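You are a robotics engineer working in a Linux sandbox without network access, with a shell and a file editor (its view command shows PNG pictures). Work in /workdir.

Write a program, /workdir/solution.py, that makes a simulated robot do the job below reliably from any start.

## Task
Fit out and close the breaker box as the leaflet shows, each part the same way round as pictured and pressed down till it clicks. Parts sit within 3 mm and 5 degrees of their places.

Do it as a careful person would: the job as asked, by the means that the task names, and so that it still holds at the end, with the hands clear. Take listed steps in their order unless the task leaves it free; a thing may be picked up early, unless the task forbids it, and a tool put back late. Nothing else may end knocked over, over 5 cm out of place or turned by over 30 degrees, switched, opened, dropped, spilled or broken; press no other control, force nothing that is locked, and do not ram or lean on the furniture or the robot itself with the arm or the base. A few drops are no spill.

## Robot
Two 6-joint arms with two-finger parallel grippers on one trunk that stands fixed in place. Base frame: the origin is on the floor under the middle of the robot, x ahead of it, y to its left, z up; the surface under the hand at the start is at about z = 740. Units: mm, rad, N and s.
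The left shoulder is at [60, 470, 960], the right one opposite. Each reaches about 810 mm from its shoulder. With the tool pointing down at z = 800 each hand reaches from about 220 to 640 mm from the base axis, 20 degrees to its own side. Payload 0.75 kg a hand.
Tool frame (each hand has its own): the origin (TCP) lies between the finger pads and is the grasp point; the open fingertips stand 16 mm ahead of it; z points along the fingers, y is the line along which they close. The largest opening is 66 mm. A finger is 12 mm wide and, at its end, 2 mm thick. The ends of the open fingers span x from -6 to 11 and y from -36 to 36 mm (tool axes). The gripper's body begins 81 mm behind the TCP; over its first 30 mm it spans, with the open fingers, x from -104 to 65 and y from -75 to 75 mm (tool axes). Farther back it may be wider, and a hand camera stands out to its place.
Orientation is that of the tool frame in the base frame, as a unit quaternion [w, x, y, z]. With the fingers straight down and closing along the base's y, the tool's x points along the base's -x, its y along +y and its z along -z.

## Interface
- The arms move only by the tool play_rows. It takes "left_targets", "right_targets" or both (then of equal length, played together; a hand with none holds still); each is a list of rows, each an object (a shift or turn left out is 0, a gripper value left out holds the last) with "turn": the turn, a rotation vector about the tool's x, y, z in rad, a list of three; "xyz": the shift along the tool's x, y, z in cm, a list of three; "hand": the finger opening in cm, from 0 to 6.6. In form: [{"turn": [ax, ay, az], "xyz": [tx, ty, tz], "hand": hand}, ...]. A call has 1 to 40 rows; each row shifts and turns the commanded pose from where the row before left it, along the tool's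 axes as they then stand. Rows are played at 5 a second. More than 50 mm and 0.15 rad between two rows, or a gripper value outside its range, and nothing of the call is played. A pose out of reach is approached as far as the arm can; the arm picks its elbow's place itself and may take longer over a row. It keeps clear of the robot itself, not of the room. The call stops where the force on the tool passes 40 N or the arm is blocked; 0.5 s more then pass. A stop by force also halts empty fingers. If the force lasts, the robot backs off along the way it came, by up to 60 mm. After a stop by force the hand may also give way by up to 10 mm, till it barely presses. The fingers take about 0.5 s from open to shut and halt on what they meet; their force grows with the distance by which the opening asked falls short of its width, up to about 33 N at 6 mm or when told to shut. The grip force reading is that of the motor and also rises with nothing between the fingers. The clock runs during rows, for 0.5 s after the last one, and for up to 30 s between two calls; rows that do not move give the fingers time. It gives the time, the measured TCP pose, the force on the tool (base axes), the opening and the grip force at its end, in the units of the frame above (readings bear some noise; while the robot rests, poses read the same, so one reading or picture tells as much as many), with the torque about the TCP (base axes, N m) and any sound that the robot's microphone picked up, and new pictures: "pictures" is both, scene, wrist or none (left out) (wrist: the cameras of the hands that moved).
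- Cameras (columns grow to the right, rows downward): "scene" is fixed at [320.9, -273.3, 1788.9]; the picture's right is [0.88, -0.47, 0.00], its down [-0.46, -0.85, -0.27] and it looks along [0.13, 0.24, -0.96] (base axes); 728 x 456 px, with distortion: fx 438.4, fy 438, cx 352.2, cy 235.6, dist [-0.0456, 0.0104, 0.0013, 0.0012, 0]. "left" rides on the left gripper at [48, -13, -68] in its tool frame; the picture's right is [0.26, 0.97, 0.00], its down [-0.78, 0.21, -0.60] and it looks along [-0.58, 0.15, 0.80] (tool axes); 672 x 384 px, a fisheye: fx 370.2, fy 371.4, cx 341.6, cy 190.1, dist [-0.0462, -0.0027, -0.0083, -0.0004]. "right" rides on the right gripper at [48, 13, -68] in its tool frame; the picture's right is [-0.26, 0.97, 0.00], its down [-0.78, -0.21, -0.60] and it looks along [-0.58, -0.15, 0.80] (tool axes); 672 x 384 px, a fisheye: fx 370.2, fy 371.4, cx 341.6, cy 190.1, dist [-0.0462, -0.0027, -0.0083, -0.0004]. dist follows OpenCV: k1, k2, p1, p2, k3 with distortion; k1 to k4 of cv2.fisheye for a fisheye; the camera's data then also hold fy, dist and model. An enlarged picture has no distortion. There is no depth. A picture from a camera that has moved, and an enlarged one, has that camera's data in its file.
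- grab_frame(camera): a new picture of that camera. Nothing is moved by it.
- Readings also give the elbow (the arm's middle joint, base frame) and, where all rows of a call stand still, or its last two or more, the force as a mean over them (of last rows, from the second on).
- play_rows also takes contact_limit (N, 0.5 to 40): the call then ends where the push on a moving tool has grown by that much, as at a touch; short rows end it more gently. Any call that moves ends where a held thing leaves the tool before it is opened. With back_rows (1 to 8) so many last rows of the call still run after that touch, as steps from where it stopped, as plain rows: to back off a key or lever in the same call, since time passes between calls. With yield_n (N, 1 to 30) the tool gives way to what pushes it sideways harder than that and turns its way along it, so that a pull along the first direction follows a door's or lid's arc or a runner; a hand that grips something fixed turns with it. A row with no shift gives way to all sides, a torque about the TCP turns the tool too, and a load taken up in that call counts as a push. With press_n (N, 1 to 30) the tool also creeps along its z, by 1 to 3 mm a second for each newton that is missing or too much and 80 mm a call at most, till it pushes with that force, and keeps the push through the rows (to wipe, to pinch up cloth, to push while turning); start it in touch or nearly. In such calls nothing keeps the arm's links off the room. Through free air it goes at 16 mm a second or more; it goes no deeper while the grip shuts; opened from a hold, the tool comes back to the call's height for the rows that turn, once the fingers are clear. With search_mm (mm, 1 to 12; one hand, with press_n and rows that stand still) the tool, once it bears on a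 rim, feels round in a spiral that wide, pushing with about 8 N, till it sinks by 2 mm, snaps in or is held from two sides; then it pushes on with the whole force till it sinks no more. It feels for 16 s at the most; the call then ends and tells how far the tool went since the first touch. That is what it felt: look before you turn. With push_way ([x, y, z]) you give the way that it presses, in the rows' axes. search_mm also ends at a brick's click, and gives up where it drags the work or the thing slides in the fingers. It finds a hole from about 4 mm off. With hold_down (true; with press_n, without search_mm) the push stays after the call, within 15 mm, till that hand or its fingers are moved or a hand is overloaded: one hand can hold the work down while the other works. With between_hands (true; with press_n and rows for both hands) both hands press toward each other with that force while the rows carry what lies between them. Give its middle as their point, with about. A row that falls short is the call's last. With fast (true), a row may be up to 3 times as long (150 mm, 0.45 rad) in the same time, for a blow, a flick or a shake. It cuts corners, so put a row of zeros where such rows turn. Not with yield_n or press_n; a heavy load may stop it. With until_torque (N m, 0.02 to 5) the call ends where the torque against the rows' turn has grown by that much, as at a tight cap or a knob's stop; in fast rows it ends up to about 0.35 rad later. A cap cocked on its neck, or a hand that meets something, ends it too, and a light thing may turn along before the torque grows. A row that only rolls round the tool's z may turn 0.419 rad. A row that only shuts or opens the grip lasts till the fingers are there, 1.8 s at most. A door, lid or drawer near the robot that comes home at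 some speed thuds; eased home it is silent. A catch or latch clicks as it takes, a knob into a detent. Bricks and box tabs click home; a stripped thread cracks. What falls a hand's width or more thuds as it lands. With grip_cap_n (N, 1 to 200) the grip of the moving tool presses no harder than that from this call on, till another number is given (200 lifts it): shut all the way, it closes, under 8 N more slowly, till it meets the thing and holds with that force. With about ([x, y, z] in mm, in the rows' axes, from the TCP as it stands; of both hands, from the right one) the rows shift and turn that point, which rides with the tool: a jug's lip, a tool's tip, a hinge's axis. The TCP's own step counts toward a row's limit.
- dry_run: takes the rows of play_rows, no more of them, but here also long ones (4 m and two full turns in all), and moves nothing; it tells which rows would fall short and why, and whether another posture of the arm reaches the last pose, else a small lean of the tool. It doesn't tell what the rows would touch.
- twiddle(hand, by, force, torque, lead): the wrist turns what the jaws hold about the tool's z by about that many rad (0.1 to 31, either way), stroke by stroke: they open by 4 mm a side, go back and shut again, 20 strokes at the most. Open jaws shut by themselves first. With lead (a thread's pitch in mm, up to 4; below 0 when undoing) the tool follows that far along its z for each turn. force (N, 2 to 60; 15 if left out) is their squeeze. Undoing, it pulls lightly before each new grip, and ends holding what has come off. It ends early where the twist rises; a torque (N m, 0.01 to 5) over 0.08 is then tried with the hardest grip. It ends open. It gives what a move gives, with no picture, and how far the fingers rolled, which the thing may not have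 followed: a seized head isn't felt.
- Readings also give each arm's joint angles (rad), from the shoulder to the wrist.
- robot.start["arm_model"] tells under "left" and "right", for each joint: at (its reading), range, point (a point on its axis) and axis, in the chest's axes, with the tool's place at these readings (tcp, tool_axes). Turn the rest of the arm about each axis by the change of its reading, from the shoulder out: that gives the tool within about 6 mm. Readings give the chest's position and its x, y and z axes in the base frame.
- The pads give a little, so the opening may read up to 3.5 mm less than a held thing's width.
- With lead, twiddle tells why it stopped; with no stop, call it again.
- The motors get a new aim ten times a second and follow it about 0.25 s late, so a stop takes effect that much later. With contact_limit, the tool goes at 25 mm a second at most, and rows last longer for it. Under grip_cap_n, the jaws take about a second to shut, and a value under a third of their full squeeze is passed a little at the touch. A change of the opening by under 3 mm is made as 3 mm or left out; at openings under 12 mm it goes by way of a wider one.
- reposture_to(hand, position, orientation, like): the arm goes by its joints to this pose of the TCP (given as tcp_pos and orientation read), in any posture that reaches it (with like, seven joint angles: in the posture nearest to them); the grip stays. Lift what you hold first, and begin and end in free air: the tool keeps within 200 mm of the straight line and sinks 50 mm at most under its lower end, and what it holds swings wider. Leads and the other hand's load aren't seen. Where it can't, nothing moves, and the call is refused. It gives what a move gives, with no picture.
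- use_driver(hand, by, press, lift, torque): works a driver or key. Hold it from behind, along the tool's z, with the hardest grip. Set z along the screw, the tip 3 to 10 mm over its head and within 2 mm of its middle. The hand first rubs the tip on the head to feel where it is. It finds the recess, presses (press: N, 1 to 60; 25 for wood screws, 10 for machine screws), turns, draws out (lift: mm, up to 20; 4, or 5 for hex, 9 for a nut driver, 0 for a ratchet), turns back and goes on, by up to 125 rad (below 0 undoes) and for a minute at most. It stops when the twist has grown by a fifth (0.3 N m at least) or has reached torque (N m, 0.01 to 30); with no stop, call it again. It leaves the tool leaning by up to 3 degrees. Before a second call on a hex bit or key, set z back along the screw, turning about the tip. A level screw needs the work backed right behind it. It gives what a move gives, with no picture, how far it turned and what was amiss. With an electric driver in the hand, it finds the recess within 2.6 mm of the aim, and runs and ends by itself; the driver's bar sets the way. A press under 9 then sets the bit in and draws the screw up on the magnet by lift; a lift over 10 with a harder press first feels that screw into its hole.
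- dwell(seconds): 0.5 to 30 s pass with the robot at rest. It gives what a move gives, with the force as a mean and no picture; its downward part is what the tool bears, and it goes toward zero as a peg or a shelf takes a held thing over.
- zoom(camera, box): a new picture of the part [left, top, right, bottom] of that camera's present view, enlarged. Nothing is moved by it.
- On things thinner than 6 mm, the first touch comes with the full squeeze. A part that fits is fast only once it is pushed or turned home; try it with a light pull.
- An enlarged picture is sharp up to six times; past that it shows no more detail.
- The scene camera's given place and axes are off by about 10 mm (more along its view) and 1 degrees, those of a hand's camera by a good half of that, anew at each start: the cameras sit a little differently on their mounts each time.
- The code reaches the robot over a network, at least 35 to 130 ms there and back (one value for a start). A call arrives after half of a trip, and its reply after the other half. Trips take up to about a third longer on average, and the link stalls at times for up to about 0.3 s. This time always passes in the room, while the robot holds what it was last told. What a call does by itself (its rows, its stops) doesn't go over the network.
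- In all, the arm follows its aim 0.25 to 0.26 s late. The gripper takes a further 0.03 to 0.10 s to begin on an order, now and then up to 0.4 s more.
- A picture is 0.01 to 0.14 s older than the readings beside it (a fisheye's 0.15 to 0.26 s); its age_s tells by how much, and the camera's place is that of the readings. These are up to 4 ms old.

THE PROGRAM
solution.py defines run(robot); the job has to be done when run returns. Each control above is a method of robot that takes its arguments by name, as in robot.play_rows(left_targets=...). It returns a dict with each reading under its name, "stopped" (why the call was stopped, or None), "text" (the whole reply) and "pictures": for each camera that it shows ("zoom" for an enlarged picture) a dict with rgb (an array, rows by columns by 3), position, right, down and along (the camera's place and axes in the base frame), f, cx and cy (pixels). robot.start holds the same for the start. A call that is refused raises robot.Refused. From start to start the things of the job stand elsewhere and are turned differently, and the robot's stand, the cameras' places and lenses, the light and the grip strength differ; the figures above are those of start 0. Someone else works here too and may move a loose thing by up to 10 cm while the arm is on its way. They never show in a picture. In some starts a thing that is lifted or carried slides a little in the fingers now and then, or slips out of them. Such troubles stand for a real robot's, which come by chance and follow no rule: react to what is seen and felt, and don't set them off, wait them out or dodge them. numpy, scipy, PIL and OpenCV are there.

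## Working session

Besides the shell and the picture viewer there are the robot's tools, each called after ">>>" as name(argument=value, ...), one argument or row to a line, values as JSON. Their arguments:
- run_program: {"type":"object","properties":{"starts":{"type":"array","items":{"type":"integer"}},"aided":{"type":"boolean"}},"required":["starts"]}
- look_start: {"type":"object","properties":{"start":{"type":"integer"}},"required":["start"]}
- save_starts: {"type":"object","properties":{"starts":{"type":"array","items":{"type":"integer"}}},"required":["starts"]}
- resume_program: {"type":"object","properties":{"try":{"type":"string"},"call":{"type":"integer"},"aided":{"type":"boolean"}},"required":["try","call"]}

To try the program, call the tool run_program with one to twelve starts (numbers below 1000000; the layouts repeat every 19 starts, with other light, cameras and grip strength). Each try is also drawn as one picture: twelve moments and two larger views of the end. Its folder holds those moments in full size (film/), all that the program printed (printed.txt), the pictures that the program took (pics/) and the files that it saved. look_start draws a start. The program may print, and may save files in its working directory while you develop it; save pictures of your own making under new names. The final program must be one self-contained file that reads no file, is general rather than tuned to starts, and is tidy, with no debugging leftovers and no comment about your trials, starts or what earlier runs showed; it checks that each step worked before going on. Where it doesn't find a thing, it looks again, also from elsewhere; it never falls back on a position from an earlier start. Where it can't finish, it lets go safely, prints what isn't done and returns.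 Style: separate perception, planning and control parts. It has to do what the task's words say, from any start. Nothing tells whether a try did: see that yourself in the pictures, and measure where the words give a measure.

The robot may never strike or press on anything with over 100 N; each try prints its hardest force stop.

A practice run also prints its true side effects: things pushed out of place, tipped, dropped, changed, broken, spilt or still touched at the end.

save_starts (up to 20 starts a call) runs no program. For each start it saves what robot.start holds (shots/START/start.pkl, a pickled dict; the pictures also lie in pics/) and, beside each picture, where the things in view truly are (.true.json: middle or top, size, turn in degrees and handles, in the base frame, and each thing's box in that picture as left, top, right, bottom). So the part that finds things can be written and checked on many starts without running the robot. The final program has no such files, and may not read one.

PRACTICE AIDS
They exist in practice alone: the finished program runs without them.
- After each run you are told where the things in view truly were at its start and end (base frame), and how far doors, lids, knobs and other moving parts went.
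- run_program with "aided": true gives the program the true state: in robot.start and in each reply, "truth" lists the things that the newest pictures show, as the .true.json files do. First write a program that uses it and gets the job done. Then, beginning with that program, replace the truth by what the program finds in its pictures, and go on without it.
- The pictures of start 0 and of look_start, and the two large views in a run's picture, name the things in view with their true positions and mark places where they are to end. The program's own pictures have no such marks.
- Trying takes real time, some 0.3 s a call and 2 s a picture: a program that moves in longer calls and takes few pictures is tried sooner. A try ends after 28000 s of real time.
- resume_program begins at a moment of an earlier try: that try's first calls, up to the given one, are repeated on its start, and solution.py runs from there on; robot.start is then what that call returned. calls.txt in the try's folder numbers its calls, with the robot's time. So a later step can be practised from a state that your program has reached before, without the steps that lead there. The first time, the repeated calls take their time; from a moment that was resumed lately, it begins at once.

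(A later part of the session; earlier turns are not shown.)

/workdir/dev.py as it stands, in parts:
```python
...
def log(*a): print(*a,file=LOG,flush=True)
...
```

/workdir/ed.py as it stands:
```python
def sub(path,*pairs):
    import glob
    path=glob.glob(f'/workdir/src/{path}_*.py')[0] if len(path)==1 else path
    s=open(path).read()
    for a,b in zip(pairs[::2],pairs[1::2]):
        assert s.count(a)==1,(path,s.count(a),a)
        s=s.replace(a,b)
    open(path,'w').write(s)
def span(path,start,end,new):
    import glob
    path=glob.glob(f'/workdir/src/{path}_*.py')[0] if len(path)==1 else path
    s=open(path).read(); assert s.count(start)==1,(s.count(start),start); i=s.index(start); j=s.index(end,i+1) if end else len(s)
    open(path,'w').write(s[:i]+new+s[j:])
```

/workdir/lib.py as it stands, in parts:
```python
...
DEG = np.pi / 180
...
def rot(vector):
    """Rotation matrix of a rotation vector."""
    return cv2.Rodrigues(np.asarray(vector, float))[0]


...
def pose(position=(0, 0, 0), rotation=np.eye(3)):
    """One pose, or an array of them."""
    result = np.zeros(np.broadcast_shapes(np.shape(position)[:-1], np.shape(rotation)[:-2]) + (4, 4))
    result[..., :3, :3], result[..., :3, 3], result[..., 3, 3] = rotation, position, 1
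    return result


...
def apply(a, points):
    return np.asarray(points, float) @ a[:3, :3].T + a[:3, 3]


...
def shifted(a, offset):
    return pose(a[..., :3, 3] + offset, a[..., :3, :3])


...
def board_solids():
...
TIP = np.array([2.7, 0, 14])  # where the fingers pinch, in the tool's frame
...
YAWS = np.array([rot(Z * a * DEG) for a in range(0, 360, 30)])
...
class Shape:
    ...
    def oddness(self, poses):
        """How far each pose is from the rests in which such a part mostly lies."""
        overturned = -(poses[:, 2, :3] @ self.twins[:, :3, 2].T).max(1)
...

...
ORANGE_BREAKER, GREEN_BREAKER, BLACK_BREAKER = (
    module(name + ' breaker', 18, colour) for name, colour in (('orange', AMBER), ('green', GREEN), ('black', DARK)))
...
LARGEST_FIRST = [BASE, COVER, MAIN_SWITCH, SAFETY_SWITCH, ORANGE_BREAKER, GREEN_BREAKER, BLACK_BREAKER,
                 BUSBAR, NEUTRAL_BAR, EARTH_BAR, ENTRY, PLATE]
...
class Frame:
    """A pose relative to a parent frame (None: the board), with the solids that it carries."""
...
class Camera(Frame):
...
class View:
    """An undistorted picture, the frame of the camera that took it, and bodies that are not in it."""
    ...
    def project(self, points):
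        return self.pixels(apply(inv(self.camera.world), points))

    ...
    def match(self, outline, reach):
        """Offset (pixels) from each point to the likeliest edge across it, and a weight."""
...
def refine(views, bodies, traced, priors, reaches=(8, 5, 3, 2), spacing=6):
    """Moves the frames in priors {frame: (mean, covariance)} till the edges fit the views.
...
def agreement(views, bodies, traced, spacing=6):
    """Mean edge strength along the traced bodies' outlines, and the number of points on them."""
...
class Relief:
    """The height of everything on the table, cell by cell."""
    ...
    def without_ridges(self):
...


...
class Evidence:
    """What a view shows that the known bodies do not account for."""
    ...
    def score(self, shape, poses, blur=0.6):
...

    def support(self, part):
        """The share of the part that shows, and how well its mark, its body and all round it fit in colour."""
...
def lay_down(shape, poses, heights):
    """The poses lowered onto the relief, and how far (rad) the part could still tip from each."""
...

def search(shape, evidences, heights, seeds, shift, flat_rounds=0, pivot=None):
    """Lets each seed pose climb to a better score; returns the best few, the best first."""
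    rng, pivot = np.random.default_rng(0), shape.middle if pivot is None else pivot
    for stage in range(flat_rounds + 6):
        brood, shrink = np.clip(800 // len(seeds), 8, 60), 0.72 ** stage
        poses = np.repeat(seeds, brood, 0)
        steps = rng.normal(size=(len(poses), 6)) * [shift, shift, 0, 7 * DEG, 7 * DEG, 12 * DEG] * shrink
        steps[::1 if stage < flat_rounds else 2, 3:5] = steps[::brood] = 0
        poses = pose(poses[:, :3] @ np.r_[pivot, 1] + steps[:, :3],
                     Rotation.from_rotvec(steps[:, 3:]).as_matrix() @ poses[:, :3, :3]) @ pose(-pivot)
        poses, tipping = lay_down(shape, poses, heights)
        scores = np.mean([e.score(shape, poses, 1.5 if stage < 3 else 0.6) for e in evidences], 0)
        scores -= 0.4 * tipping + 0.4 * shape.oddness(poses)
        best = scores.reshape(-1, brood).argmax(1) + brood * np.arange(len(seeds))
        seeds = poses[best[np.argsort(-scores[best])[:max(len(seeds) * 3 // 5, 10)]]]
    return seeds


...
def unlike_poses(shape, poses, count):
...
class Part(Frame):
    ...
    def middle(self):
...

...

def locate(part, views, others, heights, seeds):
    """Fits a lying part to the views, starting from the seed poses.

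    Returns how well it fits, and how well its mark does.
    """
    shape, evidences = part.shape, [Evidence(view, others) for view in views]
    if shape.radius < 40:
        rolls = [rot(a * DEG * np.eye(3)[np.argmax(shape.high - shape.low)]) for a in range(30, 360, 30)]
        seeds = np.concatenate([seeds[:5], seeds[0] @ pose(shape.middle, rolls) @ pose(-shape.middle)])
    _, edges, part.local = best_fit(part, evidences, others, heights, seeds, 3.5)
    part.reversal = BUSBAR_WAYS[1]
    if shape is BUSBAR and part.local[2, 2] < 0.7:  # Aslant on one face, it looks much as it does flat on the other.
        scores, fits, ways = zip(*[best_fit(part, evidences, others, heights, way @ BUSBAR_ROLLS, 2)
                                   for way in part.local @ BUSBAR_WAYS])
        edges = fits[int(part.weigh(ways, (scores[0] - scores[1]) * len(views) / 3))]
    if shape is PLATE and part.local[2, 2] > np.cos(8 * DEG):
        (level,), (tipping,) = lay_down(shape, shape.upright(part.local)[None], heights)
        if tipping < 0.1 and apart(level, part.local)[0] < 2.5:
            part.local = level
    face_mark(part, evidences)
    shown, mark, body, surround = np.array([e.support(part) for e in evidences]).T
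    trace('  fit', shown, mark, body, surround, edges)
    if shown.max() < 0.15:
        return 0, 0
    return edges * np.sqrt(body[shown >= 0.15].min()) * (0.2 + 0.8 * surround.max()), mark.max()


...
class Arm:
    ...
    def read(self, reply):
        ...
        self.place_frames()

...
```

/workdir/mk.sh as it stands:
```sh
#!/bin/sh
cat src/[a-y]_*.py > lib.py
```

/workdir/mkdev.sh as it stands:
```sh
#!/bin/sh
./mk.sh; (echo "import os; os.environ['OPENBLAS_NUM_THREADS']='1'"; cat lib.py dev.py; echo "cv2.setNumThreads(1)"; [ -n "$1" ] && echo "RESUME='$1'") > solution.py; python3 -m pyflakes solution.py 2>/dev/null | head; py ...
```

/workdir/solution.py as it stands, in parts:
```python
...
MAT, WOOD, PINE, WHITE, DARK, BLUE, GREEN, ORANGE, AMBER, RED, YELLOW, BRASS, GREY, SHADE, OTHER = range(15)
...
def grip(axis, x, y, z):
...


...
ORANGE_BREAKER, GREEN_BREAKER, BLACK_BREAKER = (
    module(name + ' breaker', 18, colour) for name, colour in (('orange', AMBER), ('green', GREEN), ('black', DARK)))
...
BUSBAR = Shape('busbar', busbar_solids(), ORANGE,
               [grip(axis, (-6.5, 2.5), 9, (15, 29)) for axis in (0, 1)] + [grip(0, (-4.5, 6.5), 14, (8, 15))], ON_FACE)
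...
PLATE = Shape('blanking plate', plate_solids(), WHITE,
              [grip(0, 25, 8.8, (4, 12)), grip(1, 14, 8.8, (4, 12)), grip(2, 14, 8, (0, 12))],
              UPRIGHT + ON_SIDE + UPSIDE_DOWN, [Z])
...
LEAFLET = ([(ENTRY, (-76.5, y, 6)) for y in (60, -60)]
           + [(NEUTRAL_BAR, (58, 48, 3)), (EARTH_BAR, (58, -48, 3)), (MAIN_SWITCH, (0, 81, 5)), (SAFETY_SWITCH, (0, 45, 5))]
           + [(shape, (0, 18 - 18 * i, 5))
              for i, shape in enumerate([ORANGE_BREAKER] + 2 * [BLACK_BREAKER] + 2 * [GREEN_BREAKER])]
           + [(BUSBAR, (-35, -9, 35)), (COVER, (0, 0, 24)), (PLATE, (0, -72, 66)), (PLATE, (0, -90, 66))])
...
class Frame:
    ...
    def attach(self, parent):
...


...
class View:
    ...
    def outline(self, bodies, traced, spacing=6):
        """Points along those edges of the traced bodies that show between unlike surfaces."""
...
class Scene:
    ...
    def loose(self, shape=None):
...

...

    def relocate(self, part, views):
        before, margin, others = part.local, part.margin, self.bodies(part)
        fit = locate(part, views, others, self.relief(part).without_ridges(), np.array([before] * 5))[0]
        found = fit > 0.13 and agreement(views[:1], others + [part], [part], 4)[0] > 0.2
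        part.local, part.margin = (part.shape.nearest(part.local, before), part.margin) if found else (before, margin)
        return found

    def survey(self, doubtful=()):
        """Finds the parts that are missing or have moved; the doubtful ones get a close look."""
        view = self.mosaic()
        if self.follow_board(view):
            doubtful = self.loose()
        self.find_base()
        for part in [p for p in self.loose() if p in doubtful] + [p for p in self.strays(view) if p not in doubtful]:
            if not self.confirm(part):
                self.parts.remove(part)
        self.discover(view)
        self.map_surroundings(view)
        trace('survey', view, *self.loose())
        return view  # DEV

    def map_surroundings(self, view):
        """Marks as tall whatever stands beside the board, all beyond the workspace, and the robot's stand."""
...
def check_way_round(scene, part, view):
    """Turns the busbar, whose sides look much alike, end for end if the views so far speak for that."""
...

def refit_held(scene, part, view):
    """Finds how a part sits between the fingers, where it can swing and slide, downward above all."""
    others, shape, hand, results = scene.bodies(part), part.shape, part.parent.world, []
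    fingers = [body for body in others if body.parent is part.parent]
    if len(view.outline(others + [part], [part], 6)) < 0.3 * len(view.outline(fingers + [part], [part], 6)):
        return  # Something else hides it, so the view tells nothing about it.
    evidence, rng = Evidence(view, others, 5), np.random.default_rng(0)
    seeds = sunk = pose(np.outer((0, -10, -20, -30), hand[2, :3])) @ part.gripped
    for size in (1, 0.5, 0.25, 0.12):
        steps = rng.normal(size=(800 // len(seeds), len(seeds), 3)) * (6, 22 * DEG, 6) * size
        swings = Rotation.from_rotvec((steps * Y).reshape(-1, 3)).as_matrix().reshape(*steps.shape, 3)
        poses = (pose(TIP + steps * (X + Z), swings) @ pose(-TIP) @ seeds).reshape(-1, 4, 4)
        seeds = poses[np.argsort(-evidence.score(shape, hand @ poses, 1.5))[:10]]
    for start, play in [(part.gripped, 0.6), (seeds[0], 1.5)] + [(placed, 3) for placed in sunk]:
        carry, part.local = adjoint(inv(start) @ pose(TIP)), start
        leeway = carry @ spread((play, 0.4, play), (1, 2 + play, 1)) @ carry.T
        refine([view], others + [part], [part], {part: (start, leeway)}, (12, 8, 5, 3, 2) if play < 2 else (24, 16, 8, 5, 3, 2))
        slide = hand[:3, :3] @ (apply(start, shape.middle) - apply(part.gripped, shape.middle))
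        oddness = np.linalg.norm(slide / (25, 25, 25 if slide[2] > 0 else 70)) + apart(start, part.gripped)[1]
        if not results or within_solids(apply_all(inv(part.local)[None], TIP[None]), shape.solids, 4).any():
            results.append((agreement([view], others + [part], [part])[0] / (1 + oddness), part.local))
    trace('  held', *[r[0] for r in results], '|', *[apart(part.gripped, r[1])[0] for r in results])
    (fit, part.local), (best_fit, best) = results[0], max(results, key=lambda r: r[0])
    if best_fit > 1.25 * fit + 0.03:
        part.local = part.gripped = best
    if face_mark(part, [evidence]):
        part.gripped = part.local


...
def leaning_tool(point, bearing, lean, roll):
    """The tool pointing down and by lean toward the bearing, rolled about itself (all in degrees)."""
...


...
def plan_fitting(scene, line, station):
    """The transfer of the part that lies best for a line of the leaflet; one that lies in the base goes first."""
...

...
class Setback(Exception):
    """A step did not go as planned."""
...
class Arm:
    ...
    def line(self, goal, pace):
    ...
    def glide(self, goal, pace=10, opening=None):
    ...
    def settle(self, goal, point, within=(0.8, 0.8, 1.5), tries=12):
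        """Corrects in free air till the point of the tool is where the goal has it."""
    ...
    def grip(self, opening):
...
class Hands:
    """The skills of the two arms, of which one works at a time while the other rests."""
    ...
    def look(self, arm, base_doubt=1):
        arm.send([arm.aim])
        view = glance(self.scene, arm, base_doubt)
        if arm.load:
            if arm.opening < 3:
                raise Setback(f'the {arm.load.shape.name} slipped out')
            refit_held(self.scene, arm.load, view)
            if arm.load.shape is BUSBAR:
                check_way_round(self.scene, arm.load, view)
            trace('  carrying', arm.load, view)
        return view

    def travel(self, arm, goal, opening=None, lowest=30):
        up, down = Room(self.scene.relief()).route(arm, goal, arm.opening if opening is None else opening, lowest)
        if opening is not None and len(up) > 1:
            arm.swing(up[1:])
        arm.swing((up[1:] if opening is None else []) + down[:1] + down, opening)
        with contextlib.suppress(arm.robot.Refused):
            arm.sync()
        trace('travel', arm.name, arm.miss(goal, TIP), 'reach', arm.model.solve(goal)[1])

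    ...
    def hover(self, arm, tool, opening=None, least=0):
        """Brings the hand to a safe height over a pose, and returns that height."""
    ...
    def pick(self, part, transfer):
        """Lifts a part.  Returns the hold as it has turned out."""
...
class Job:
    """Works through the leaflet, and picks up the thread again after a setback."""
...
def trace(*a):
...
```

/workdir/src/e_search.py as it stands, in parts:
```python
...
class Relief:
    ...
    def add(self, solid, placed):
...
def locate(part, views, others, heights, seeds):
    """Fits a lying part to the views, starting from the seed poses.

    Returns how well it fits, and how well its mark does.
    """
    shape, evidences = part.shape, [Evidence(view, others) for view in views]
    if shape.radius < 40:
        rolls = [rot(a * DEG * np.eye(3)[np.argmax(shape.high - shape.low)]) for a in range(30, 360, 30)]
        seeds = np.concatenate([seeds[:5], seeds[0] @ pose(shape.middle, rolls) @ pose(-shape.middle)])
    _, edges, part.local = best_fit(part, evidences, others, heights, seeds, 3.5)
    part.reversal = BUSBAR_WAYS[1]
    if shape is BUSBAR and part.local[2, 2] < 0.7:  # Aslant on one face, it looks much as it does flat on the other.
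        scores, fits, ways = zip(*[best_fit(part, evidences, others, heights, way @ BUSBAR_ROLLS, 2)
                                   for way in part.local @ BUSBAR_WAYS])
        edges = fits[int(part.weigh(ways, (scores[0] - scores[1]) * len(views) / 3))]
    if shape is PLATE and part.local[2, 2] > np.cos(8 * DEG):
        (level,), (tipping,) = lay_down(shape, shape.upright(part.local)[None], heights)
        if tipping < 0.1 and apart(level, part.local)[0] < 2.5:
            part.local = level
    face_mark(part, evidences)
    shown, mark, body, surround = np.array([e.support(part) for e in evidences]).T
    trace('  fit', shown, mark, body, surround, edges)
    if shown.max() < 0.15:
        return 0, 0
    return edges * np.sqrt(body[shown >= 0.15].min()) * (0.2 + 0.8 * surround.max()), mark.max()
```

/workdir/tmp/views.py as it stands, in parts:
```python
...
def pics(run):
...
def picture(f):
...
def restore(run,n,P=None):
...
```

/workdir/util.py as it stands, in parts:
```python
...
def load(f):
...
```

```bash
cd /workdir && python3 - <<'E'
from ed import *
sub('e','''def search(shape, evidences, heights, seeds, shift, flat_rounds=0, pivot=None):
    """Lets each seed pose climb to a better score; returns the best few, the best first."""''',
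'''def search(shape, evidences, heights, seeds, shift, flat_rounds=0, pivot=None, propped=False):
    """Lets each seed pose climb to a better score; returns the best few, the best first.

    The part rests on the relief unless it is propped, by something that the relief lacks.
    """''',
"* [shift, shift, 0, 7 * DEG","* [shift, shift, shift * propped, 7 * DEG",
"""        poses, tipping = lay_down(shape, poses, heights)
        scores = np.mean([e.score(shape, poses, 1.5 if stage < 3 else 0.6) for e in evidences], 0)
        scores -= 0.4 * tipping + 0.4 * shape.oddness(poses)
""","""        lowered, tipping = lay_down(shape, poses, heights)
        poses = shifted(lowered, (poses - lowered)[:, :3, 3].clip(0, 20 * propped))
        scores = np.mean([e.score(shape, poses, 1.5 if stage < 3 else 0.6) for e in evidences], 0)
        scores -= (0.1 if propped else 0.4) * (tipping + shape.oddness(poses))
""",
"def locate(part,",'''def propped_fit(part, evidences, others, heights):
    """How well a part's edges fit if it leans or lies on something unknown, and its pose then."""
    shape, views, flat, results = part.shape, [e.view for e in evidences], part.local, []
    leans = [rot(angle * DEG * axis) for angle in (0, 15, 30) for axis in YAWS[:, 0]]
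    seeds = pose(part.middle + 8 * Z, leans) @ pose(-part.middle) @ flat
    for part.local in unlike_poses(shape, search(shape, evidences, heights, seeds, 5, propped=True), 4):
        leeway = part.leeway(3, 5)
        refine(views, others + [part], [part], {part: (part.local, leeway)}, (16, 12, 8, 5, 3, 2), spacing=4)
        results.append((agreement(views, others + [part], [part], 4)[0], part.local))
    part.local = flat
    return max(results, key=lambda r: r[0])


def locate(part,''')
E
./mk.sh; grep -n "^def refine" lib.py; cat > tmp/prop.py <<'E'
exec(open('tmp/views.py').read())
import lib; lib.trace=lambda *a:0
FIX=Relief([Frame(pose(),None,board_solids())]).heights
def closeup(run,P,n,p,scam,tint):
    for k in sorted([k for k in P if k<n],reverse=True)[:400]:
        j=json.load(open(P[k][:-3]+'json'))
        if j['position'][2]<1500 or j['f']<2300: continue
        cam=Camera(scam); cam.tint=tint; v=View(picture(P[k]),cam); px=v.project(p.middle[None])[0]
        if np.linalg.norm(px-np.array(v.rgb.shape[1::-1])/2)<90: return v
def tilt(T): return round(np.arccos(T[2,2])/DEG)
def trial(run,P,n,shape,ns):
    v,bodies,parts,d=restore(run,n,P); ds=pickle.load(open(f'runs/{run}/s{ns:04d}.pkl','rb'))
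    T=[t for t,o,own in d['arms'] if own][0]
    p=min([p for p in parts if p.shape is shape],key=lambda p:np.linalg.norm(p.middle-apply(T,TIP)))
    others=[b for b in bodies if b is not p]; H=Relief([q for q in parts if q is not p],FIX).without_ridges()
    c=closeup(run,P,n,p,ds['cam'],ds['tint']); out=[]; start=p.local
    for views in ([v,c],[v],[c]) if c else ([v],):
        p.local=start; t0=time.time(); f=locate(p,views,others,H,np.array([start]*5))[0]; a=agreement(views,bodies,[p],4)[0]; m0=p.middle; t=tilt(p.local); t1=time.time()
        e,p.local=propped_fit(p,[Evidence(x,others) for x in views],others,H)
        out.append(f'{a:.2f} t{t} -> {e:.2f} t{tilt(p.local)} {p.middle.round().astype(int)}')
    print(run,n,shape.name[:6],' | '.join(out),f'{time.time()-t1:.1f}s')
if __name__=='__main__' and len(sys.argv)==1:
    P=pickle.load(open('tmp/P060.pkl','rb'))
    for n,ns in ((746,645),(772,765),(802,795),(832,825),(1159,1153),(1211,1204)): trial('060_start277',P,n,BLACK_BREAKER,ns)
E
python3 - < tmp/prop.py; echo "truth: black (-123,208,21) t69; green (-87,158,22)"
```

```text
855:def refine(views, bodies, traced, priors, reaches=(8, 5, 3, 2), spacing=6):
060_start277 746 black  0.14 t88 -> 0.37 t68 [-123  208   22] 0.2s
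060_start277 772 black  0.15 t91 -> 0.34 t70 [-123  207   21] 0.2s
060_start277 802 black  0.16 t88 -> 0.27 t74 [-88 168  13] 0.2s
060_start277 832 black  0.13 t86 -> 0.28 t73 [-86 165  16] 0.2s
060_start277 1159 black  0.18 t86 -> 0.18 t85 [-115  210   13] 0.2s
060_start277 1211 black  0.05 t88 -> 0.09 t82 [-67 178  40] 0.2s
truth: black (-123,208,21) t69; green (-87,158,22)
```

```bash
cd /workdir && python3 - <<'E'
exec(open('tmp/views.py').read())
P=pickle.load(open('tmp/P060.pkl','rb'))
print([round(json.load(open(P[k][:-3]+'json'))['f']) for k in P if 746<k<772])
E
sed -i "s/j\['f'\]<2300/j['f']<2000/; s/<90: return v/<130: return v/; s/cam=Camera(scam); cam.tint=tint/cam=Camera(scam); cam.tint=tint/" tmp/prop.py; python3 - <<'E'
import ast
s=open('/workdir/src/f_scene.py').read(); t=ast.parse(s)
for n in ast.walk(t):
    if isinstance(n,ast.FunctionDef) and n.name in ('zoom',): print(ast.get_source_segment(s,n),'\n')
s=open('/workdir/src/d_vision.py').read(); t=ast.parse(s)
for n in ast.walk(t):
    if isinstance(n,ast.FunctionDef) and n.name in ('project',): print(ast.get_source_segment(s,n),'\n')
    if isinstance(n,ast.ClassDef) and n.name=='View': print(ast.get_source_segment(s,n.body[1]) if isinstance(n.body[1],ast.FunctionDef) else '')
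E
```

```text
[1300, 1339, 1364, 1388, 1352, 1387, 1413, 1440, 1229, 2564, 2560, 2507, 2564, 630, 1229]
def zoom(self, low, high):
        """A picture from the scene camera of a block of space; None if that lies outside its view."""
        lens, size = self.lens, np.array(self.lens['rgb'].shape[1::-1])
        points = apply(inv(self.camera.world), list(itertools.product(*zip(low, high))))
        matrix = np.array([[lens['f'], 0, lens['cx']], [0, lens.get('fy', lens['f']), lens['cy']], [0, 0, 1]])
        pixels = cv2.projectPoints(points, 0 * X, 0 * X, matrix, np.array(lens.get('dist', np.zeros(5))))[0][:, 0]
        first, last = np.clip([pixels.min(0), pixels.max(0)], 0, size)
        if (last - first).min() < 8:
            return None
        extent = np.maximum(last - first, size / 6)
        first = np.clip((first + last - extent) / 2, 0, size - extent)
        return self.robot.zoom(camera='scene', box=[int(v) for v in (*first, *(first + extent))])['pictures']['zoom'] 

def __init__(self, picture, camera, unseen=()):
        self.camera, self.rgb, self.unseen = camera, picture['rgb'], unseen
        self.f, self.centre = picture['f'], np.array([picture['cx'], picture['cy']])
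        self.size = np.array(self.rgb.shape[1::-1])
        smooth = cv2.GaussianBlur(self.rgb.astype(np.float32), (0, 0), 0.8)
        log, colours = np.log(smooth + 20), hue_and_shade(smooth)
        self.gradient = [cv2.Sobel(log, -1, dx, 1 - dx, scale=1 / 8) for dx in (1, 0)]
        tint = colour_cast(colours, camera.tint)
        camera.tint = tint if camera.tint is None else 0.7 * camera.tint + 0.3 * tint
        colours -= np.float32(np.r_[tint[:2], (tint[2] + camera.tint[2]) / 2])
        self.codes = colour_codes(colours)
        self.codes[cv2.inRange(smooth, (238, 238, 215), (256,) * 3) > 0] = GLARE
def project(self, points):
        return self.pixels(apply(inv(self.camera.world), points)) 
```

```bash
cd /workdir && python3 - <<'E'
import sys; sys.argv=['x','y']
exec(open('tmp/prop.py').read())
P=pickle.load(open('tmp/P060.pkl','rb')); ds=pickle.load(open('runs/060_start277/s0765.pkl','rb')); print(ds['cam'][:3,3])
for k in P:
    if 755<k<772:
        v=View(picture(P[k]),Camera(ds['cam'])); print(k,round(v.f),v.project(np.array([[-123,208,10.]])),v.size)
E
python3 - < tmp/prop.py
```

```text
[-156.57  -65.33 1064.67]
756 1388 [[1177.17  480.27]] [728 453]
757 1352 [[129.64 312.04]] [728 453]
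758 1387 [[423.96 470.55]] [728 453]
759 1413 [[726.28 630.97]] [728 453]
760 1440 [[1032.35  794.53]] [728 453]
761 1229 [[668.97 337.72]] [728 453]
762 2564 [[1562.7   461.61]] [728 453]
763 2560 [[1546.44  478.99]] [728 453]
764 2507 [[2069.31  810.7 ]] [728 453]
765 2564 [[1443.4   490.81]] [728 453]
766 630 [[507.7  286.04]] [728 453]
767 1229 [[668.97 337.72]] [728 453]
060_start277 746 black  0.14 t88 -> 0.37 t68 [-123  208   22] 0.2s
060_start277 772 black  0.15 t91 -> 0.34 t70 [-123  207   21] 0.2s
060_start277 802 black  0.16 t88 -> 0.27 t74 [-88 168  13] 0.2s
060_start277 832 black  0.13 t86 -> 0.28 t73 [-86 165  16] 0.2s
060_start277 1159 black  0.18 t86 -> 0.18 t85 [-115  210   13] 0.2s
060_start277 1211 black  0.05 t88 -> 0.09 t82 [-67 178  40] 0.2s
```

```bash
cd /workdir && sed -i "s/trial('060_start277',P,n,BLACK_BREAKER,ns)/trial('060_start277',P,n,BLACK_BREAKER,741)/" tmp/prop.py && python3 - < tmp/prop.py
```

```text
060_start277 746 black  0.19 t89 -> 0.29 t70 [-123  208   22] | 0.14 t88 -> 0.37 t68 [-123  208   22] | 0.28 t89 -> 0.29 t89 [-123  209   16] 0.2s
060_start277 772 black  0.20 t88 -> 0.35 t70 [-123  207   21] | 0.15 t91 -> 0.34 t70 [-123  207   21] | 0.27 t91 -> 0.41 t68 [-123  208   22] 0.2s
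060_start277 802 black  0.17 t90 -> 0.41 t70 [-86 159  22] | 0.16 t88 -> 0.27 t74 [-88 168  13] | 0.24 t90 -> 0.40 t72 [-86 160  16] 0.2s
060_start277 832 black  0.17 t90 -> 0.43 t70 [-86 159  22] | 0.13 t86 -> 0.28 t73 [-86 165  16] | 0.21 t91 -> 0.27 t97 [-86 160  16] 0.2s
060_start277 1159 black  0.18 t86 -> 0.34 t69 [-123  208   22] | 0.18 t86 -> 0.18 t85 [-115  210   13] | 0.25 t89 -> 0.49 t70 [-124  208   21] 0.2s
060_start277 1211 black  0.15 t89 -> 0.36 t69 [-87 159  22] | 0.05 t88 -> 0.09 t82 [-67 178  40] | 0.22 t91 -> 0.30 t89 [-87 156  20] 0.2s
```

```bash
cd /workdir
cat > tmp/prop2.py <<'E'
import sys; sys.argv=['x','y']
exec(open('tmp/prop.py').read())
for f in sorted(glob.glob('runs/0[345]*/log.txt')):
    run=f[5:-8]; ns=None; seen=0
    for l in open(f):
        if ' base? ' in l: ns=int(l.split()[0])
        m=re.match(r'(\d+) SETBACK the (.*) is not where',l)
        if m and seen<1:
            seen+=1
            try: trial(run,pics(run),int(m.group(1)),SH[m.group(2)],ns)
            except Exception as e: pass
E
timeout 280 python3 - < tmp/prop2.py | sed -E 's/ \[[^]]*\]//g; s/_start/_/' | cut -c1-120 | tail -24
```

```text
043_170 207 cable  0.10 t90 -> 0.47 t90 0.2s
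043_171 77 cable  0.19 t1 -> 0.20 t2 | 0.02 t0 -> 0.11 t16 | 0.45 t1 -> 0.44 t2 0.2s
044_159 508 cable  0.19 t6 -> 0.17 t6 | 0.25 t6 -> 0.27 t6 | 0.05 t3 -> 0.08 t10 0.2s
044_176 101 cable  0.08 t1 -> 0.36 t2 0.2s
050_194 405 safety 0.04 t1 -> 0.06 t38 0.2s
050_195 129 cable  0.21 t2 -> 0.17 t2 | 0.02 t1 -> 0.09 t19 | 0.48 t1 -> 0.47 t1 0.1s
050_196 804 cover 0.42 t0 -> 0.44 t0 0.5s
050_198 1673 busbar 0.10 t4 -> 0.41 t37 | 0.16 t5 -> 0.14 t6 | 0.17 t3 -> 0.47 t37 0.2s
050_199 783 safety 0.03 t0 -> 0.06 t15 0.2s
051_203 325 earth  0.18 t90 -> 0.19 t90 | 0.02 t0 -> 0.15 t4 | 0.40 t90 -> 0.41 t91 0.2s
051_205 137 cable  0.10 t90 -> 0.10 t59 | 0.06 t1 -> 0.08 t16 | 0.20 t90 -> 0.21 t93 0.2s
051_207 181 cable  0.03 t0 -> 0.26 t16 0.2s
052_215 112 cable  0.24 t2 -> 0.25 t3 | 0.11 t2 -> 0.34 t8 | 0.60 t178 -> 0.61 t177 0.2s
052_216 80 cable  0.03 t91 -> 0.31 t90 0.2s
052_217 673 main s 0.36 t90 -> 0.36 t90 | 0.15 t90 -> 0.37 t90 | 0.64 t90 -> 0.64 t90 0.2s
053_217 176 cable  0.02 t0 -> 0.07 t33 | 0.03 t0 -> 0.16 t24 | 0.03 t1 -> 0.12 t20 0.2s
053_224 339 main s 0.04 t90 -> 0.04 t93 | 0.03 t90 -> 0.07 t88 | 0.04 t89 -> 0.06 t93 0.2s
053_225 602 main s 0.05 t89 -> 0.05 t91 | 0.06 t90 -> 0.07 t91 | 0.04 t89 -> 0.07 t88 0.2s
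053_231 725 black  0.27 t2 -> 0.27 t2 0.3s
055_244 78 cable  0.14 t2 -> 0.17 t2 | 0.04 t2 -> 0.12 t10 | 0.48 t0 -> 0.51 t2 0.2s
055_246 225 cable  0.03 t0 -> 0.06 t4 0.2s
055_247 285 cable  0.08 t90 -> 0.09 t89 | 0.18 t178 -> 0.19 t177 | 0.05 t92 -> 0.28 t89 0.2s
055_251 82 cable  0.20 t178 -> 0.18 t177 | 0.03 t178 -> 0.15 t160 | 0.42 t2 -> 0.42 t2 0.2s
056_266 395 cable  0.19 t2 -> 0.19 t2 | 0.01 t180 -> 0.28 t156 | 0.40 t1 -> 0.39 t2 0.2s
```

```bash
cd /workdir && cat > tmp/kind.py <<'E'
exec(open('tmp/views.py').read())
rows=[r for r in pickle.load(open('tmp/vis.pkl','rb')) if 'breaker' in r[0] or 'switch' in r[0]]; out={}; PP={}
for name,c,c0,run,n in rows:
    if c<0.3*c0: continue
    P=PP.setdefault(run,None) or pics(run); PP[run]=P
    v,bodies,parts,d=restore(run,n,P); T=[t for t,o,own in d['arms'] if own][0]
    p=min([p for p in parts if p.shape.name==name],key=lambda p:np.linalg.norm(p.middle-apply(T,TIP)))
    e=Evidence(v,[b for b in bodies if b is not p],5)
    m={s.name:e.support(Part(s,p.world))[1] for s in LARGEST_FIRST if s.radius==p.shape.radius}
    for k in m:
        if k!=name: out.setdefault((name[:6],k[:6]),[]).append(m[k]-m[name])
for k,x in out.items(): print(k,len(x),'other-own: min/median/p90/max',np.percentile(x,[0,50,90,100]).round(2),'share below -0.4: %.2f'%(np.array(x)<-0.4).mean())
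E
timeout 280 python3 - < tmp/kind.py
```

```text
('main s', 'safety') 122 other-own: min/median/p90/max [-0.96 -0.74  0.    0.02] share below -0.4: 0.83
('safety', 'main s') 126 other-own: min/median/p90/max [-0.97 -0.83 -0.1   0.  ] share below -0.4: 0.85
('orange', 'green ') 79 other-own: min/median/p90/max [-0.91 -0.55 -0.29 -0.21] share below -0.4: 0.70
('orange', 'black ') 79 other-own: min/median/p90/max [-0.7  -0.15  0.14  0.22] share below -0.4: 0.25
('black ', 'orange') 178 other-own: min/median/p90/max [-0.95 -0.89 -0.73  0.03] share below -0.4: 0.99
('black ', 'green ') 178 other-own: min/median/p90/max [-0.89 -0.8  -0.64  0.12] share below -0.4: 0.99
('green ', 'orange') 208 other-own: min/median/p90/max [-0.95 -0.77 -0.64 -0.35] share below -0.4: 1.00
('green ', 'black ') 208 other-own: min/median/p90/max [-0.81 -0.43 -0.24 -0.06] share below -0.4: 0.58
```

```bash
cd /workdir && grep -n "class Part" -A8 src/e_search.py | head -12 && python3 - <<'E'
from ed import *
sub('e',"""        leeway = part.leeway(3, 5)
        refine(views, others + [part], [part], {part: (part.local, leeway)}, (16, 12, 8, 5, 3, 2), spacing=4)
""","""        refine(views, others + [part], [part], {part: (part.local, part.leeway(3, 5))}, (16, 12, 8, 5, 3, 2), spacing=4)
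""","""    if shape is PLATE and part.local[2, 2] > np.cos(8 * DEG):
""","""    if edges < 0.32 and shape.radius < 100 and (shape.radius > 40 or len(views) > 1):
        propped_edges, propped = propped_fit(part, evidences, others, heights)
        if propped_edges > max(0.27, 1.3 * edges):
            trace('  PROPPED', edges, propped_edges, part, Part(shape, propped))
            edges, part.local = propped_edges, propped
    if shape is PLATE and part.local[2, 2] > np.cos(8 * DEG):
""")
sub('f',"""    fingers = [body for body in others if body.parent is part.parent]
    if len(view.outline(others + [part], [part], 6)) < 0.3 * len(view.outline(fingers + [part], [part], 6)):
        return  # Something else hides it, so the view tells nothing about it.
""","","def refit_held(",'''def in_sight(scene, part, view):
    """Whether a view shows enough of a held part to tell anything about it."""
    bodies = scene.bodies(part) + [part]
    in_hand = [body for body in bodies if body.parent is part.parent]
    return len(view.outline(bodies, [part], 6)) >= 0.3 * len(view.outline(in_hand, [part], 6))


def kind_by_lever(scene, part, view):
    """The kind of a held part: the one that it was taken for, unless its lever plainly has another's colour."""
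    evidence = Evidence(view, scene.bodies(part), 5)
    marks = {shape: evidence.support(Part(shape, part.world))[1] - (shape is not part.shape) * (0.65 if shape.mark == DARK else 0.4)
             for shape in LARGEST_FIRST if (shape.radius, shape.material) == (part.shape.radius, part.shape.material)}
    return max(marks, key=marks.get)


def refit_held(''',"    def relocate(self",'''    def rename(self, part, shape):
        """Corrects a part's kind; those that have passed for that kind so far are to be found anew."""
        self.parts = [p for p in self.parts if p not in self.loose(shape)]
        part.shape, part.solids = shape, shape.solids

    def relocate(self''')
sub('f',"""    evidence = Evidence(view, scene.bodies(part), 5)
    marks = {shape: evidence.support(Part(shape, part.world))[1] - (shape is not part.shape) * (0.65 if shape.mark == DARK else 0.4)
             for shape in LARGEST_FIRST if (shape.radius, shape.material) == (part.shape.radius, part.shape.material)}
    return max(marks, key=marks.get)
""","""    evidence = Evidence(view, scene.bodies(part), 5)
    leads = {shape: evidence.support(Part(shape, part.world))[1] - (0.65 if shape.mark == DARK else 0.4)
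             for shape in LARGEST_FIRST if (shape.radius, shape.material) == (part.shape.radius, part.shape.material)}
    leads[part.shape] = evidence.support(part)[1]
    return max(leads, key=leads.get)
""")
span('i',"        if arm.load:\n            if arm.opening < 3:","        return view\n\n    def travel",'''        if arm.load and arm.opening < 3:
            raise Setback(f'the {arm.load.shape.name} slipped out')
        if arm.load and in_sight(self.scene, arm.load, view):
            self.inspect(arm.load, view)
        trace('  carrying', arm.load, view, '' if in_sight(self.scene, arm.load, view) else 'HIDDEN') if arm.load else 0
''')
sub('i',"    def travel(self",'''    def inspect(self, part, view):
        """Sees how a part sits in the fingers, and that it is the one that was meant."""
        refit_held(self.scene, part, view)
        if part.shape is BUSBAR:
            check_way_round(self.scene, part, view)
        elif (shape := kind_by_lever(self.scene, part, view)) is not part.shape:
            self.scene.rename(part, shape)
            raise Setback(f'the {shape.name} was taken by mistake')

    def travel(self''')
E
./mkdev.sh && cat > tmp/hooktopple.py <<'E'
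real_prepare=Job.prepare
def prepare(s):
    real_prepare(s); sc,h=s.scene,s.hands; k=int(os.getcwd().split('start')[1]); rng=np.random.default_rng(k)
    s.open_lines={l:v for l,v in s.open_lines.items() if 'breaker' in l[0].name or 'switch' in l[0].name}
    real_line=s.do_line; done=[]
    def upset():
        arm=sc.arms[0]
        if k%3==0:
            way=rng.choice([-1,1]); y=280-way*rng.choice([25,125] if way>0 else [25,75,-25])
            tool=leaning_tool(np.array([-65+rng.uniform(-10,10),y,52.]),0,0,0)
            hh=h.hover(arm,tool,0); h.look(arm); arm.settle(shifted(tool,hh*Z),TIP,(2,2,5),4); arm.glide(tool,6); done.append(1)
            arm.glide(shifted(tool,way*55*Y),6); arm.glide(shifted(tool,way*50*Y+70*Z),8)
        else:
            shape=[ORANGE_BREAKER,BLACK_BREAKER,GREEN_BREAKER][rng.integers(3)]
            tr=plan_fitting(sc,[l for l in LEAFLET if l[0] is shape][0],sc.base.local); part=tr.part; arm=h.pick(part,tr).arm
            to=np.array([-65+rng.uniform(-20,30),rng.uniform(170,340),rng.uniform(110,125)])
            arm.glide(shifted(arm.tool,(to-part.middle)*Z),8); arm.glide(shifted(arm.tool,to-part.middle),10); done.append(1)
            s.handled.add(part); part.attach(None); arm.load=None; arm.grip(arm.opening+20)
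        raise Setback('HOOK upset')
    DEV['upset']=(upset,done)
real_do=Job.do_line
def do_line(s,line):
    upset,done=DEV['upset']
    if line[0] is ORANGE_BREAKER and not done: upset()
    real_do(s,line)
Job.prepare=prepare; Job.do_line=do_line; Job.ATTEMPTS=7
E
cat tmp/hooktopple.py >> solution.py
python3 mkfinal.py tmp/final_check.py
```

```text
234:class Part(Frame):
235-    def __init__(self, shape, placed):
236-        super().__init__(placed, None, shape.solids)
237-        self.shape, self.close_up = shape, None
238-        self.fit = 0          # how well it fitted the views in which it was found
239-        self.gripped = None   # its pose in the hand when it was taken
240-        self.missed = []      # grasps that have failed
241-        self.refusals = 0     # how often it has gone into its seat without a click
242-        self.tries = 0        # how often it has been offered to its seat
used once: ['__dict__', '__len__', 'run', 'BORDER_REPLICATE', 'CC_STAT_AREA', 'INTER_LINEAR', 'MORPH_CLOSE'] long lines: 0 lines 2794
```

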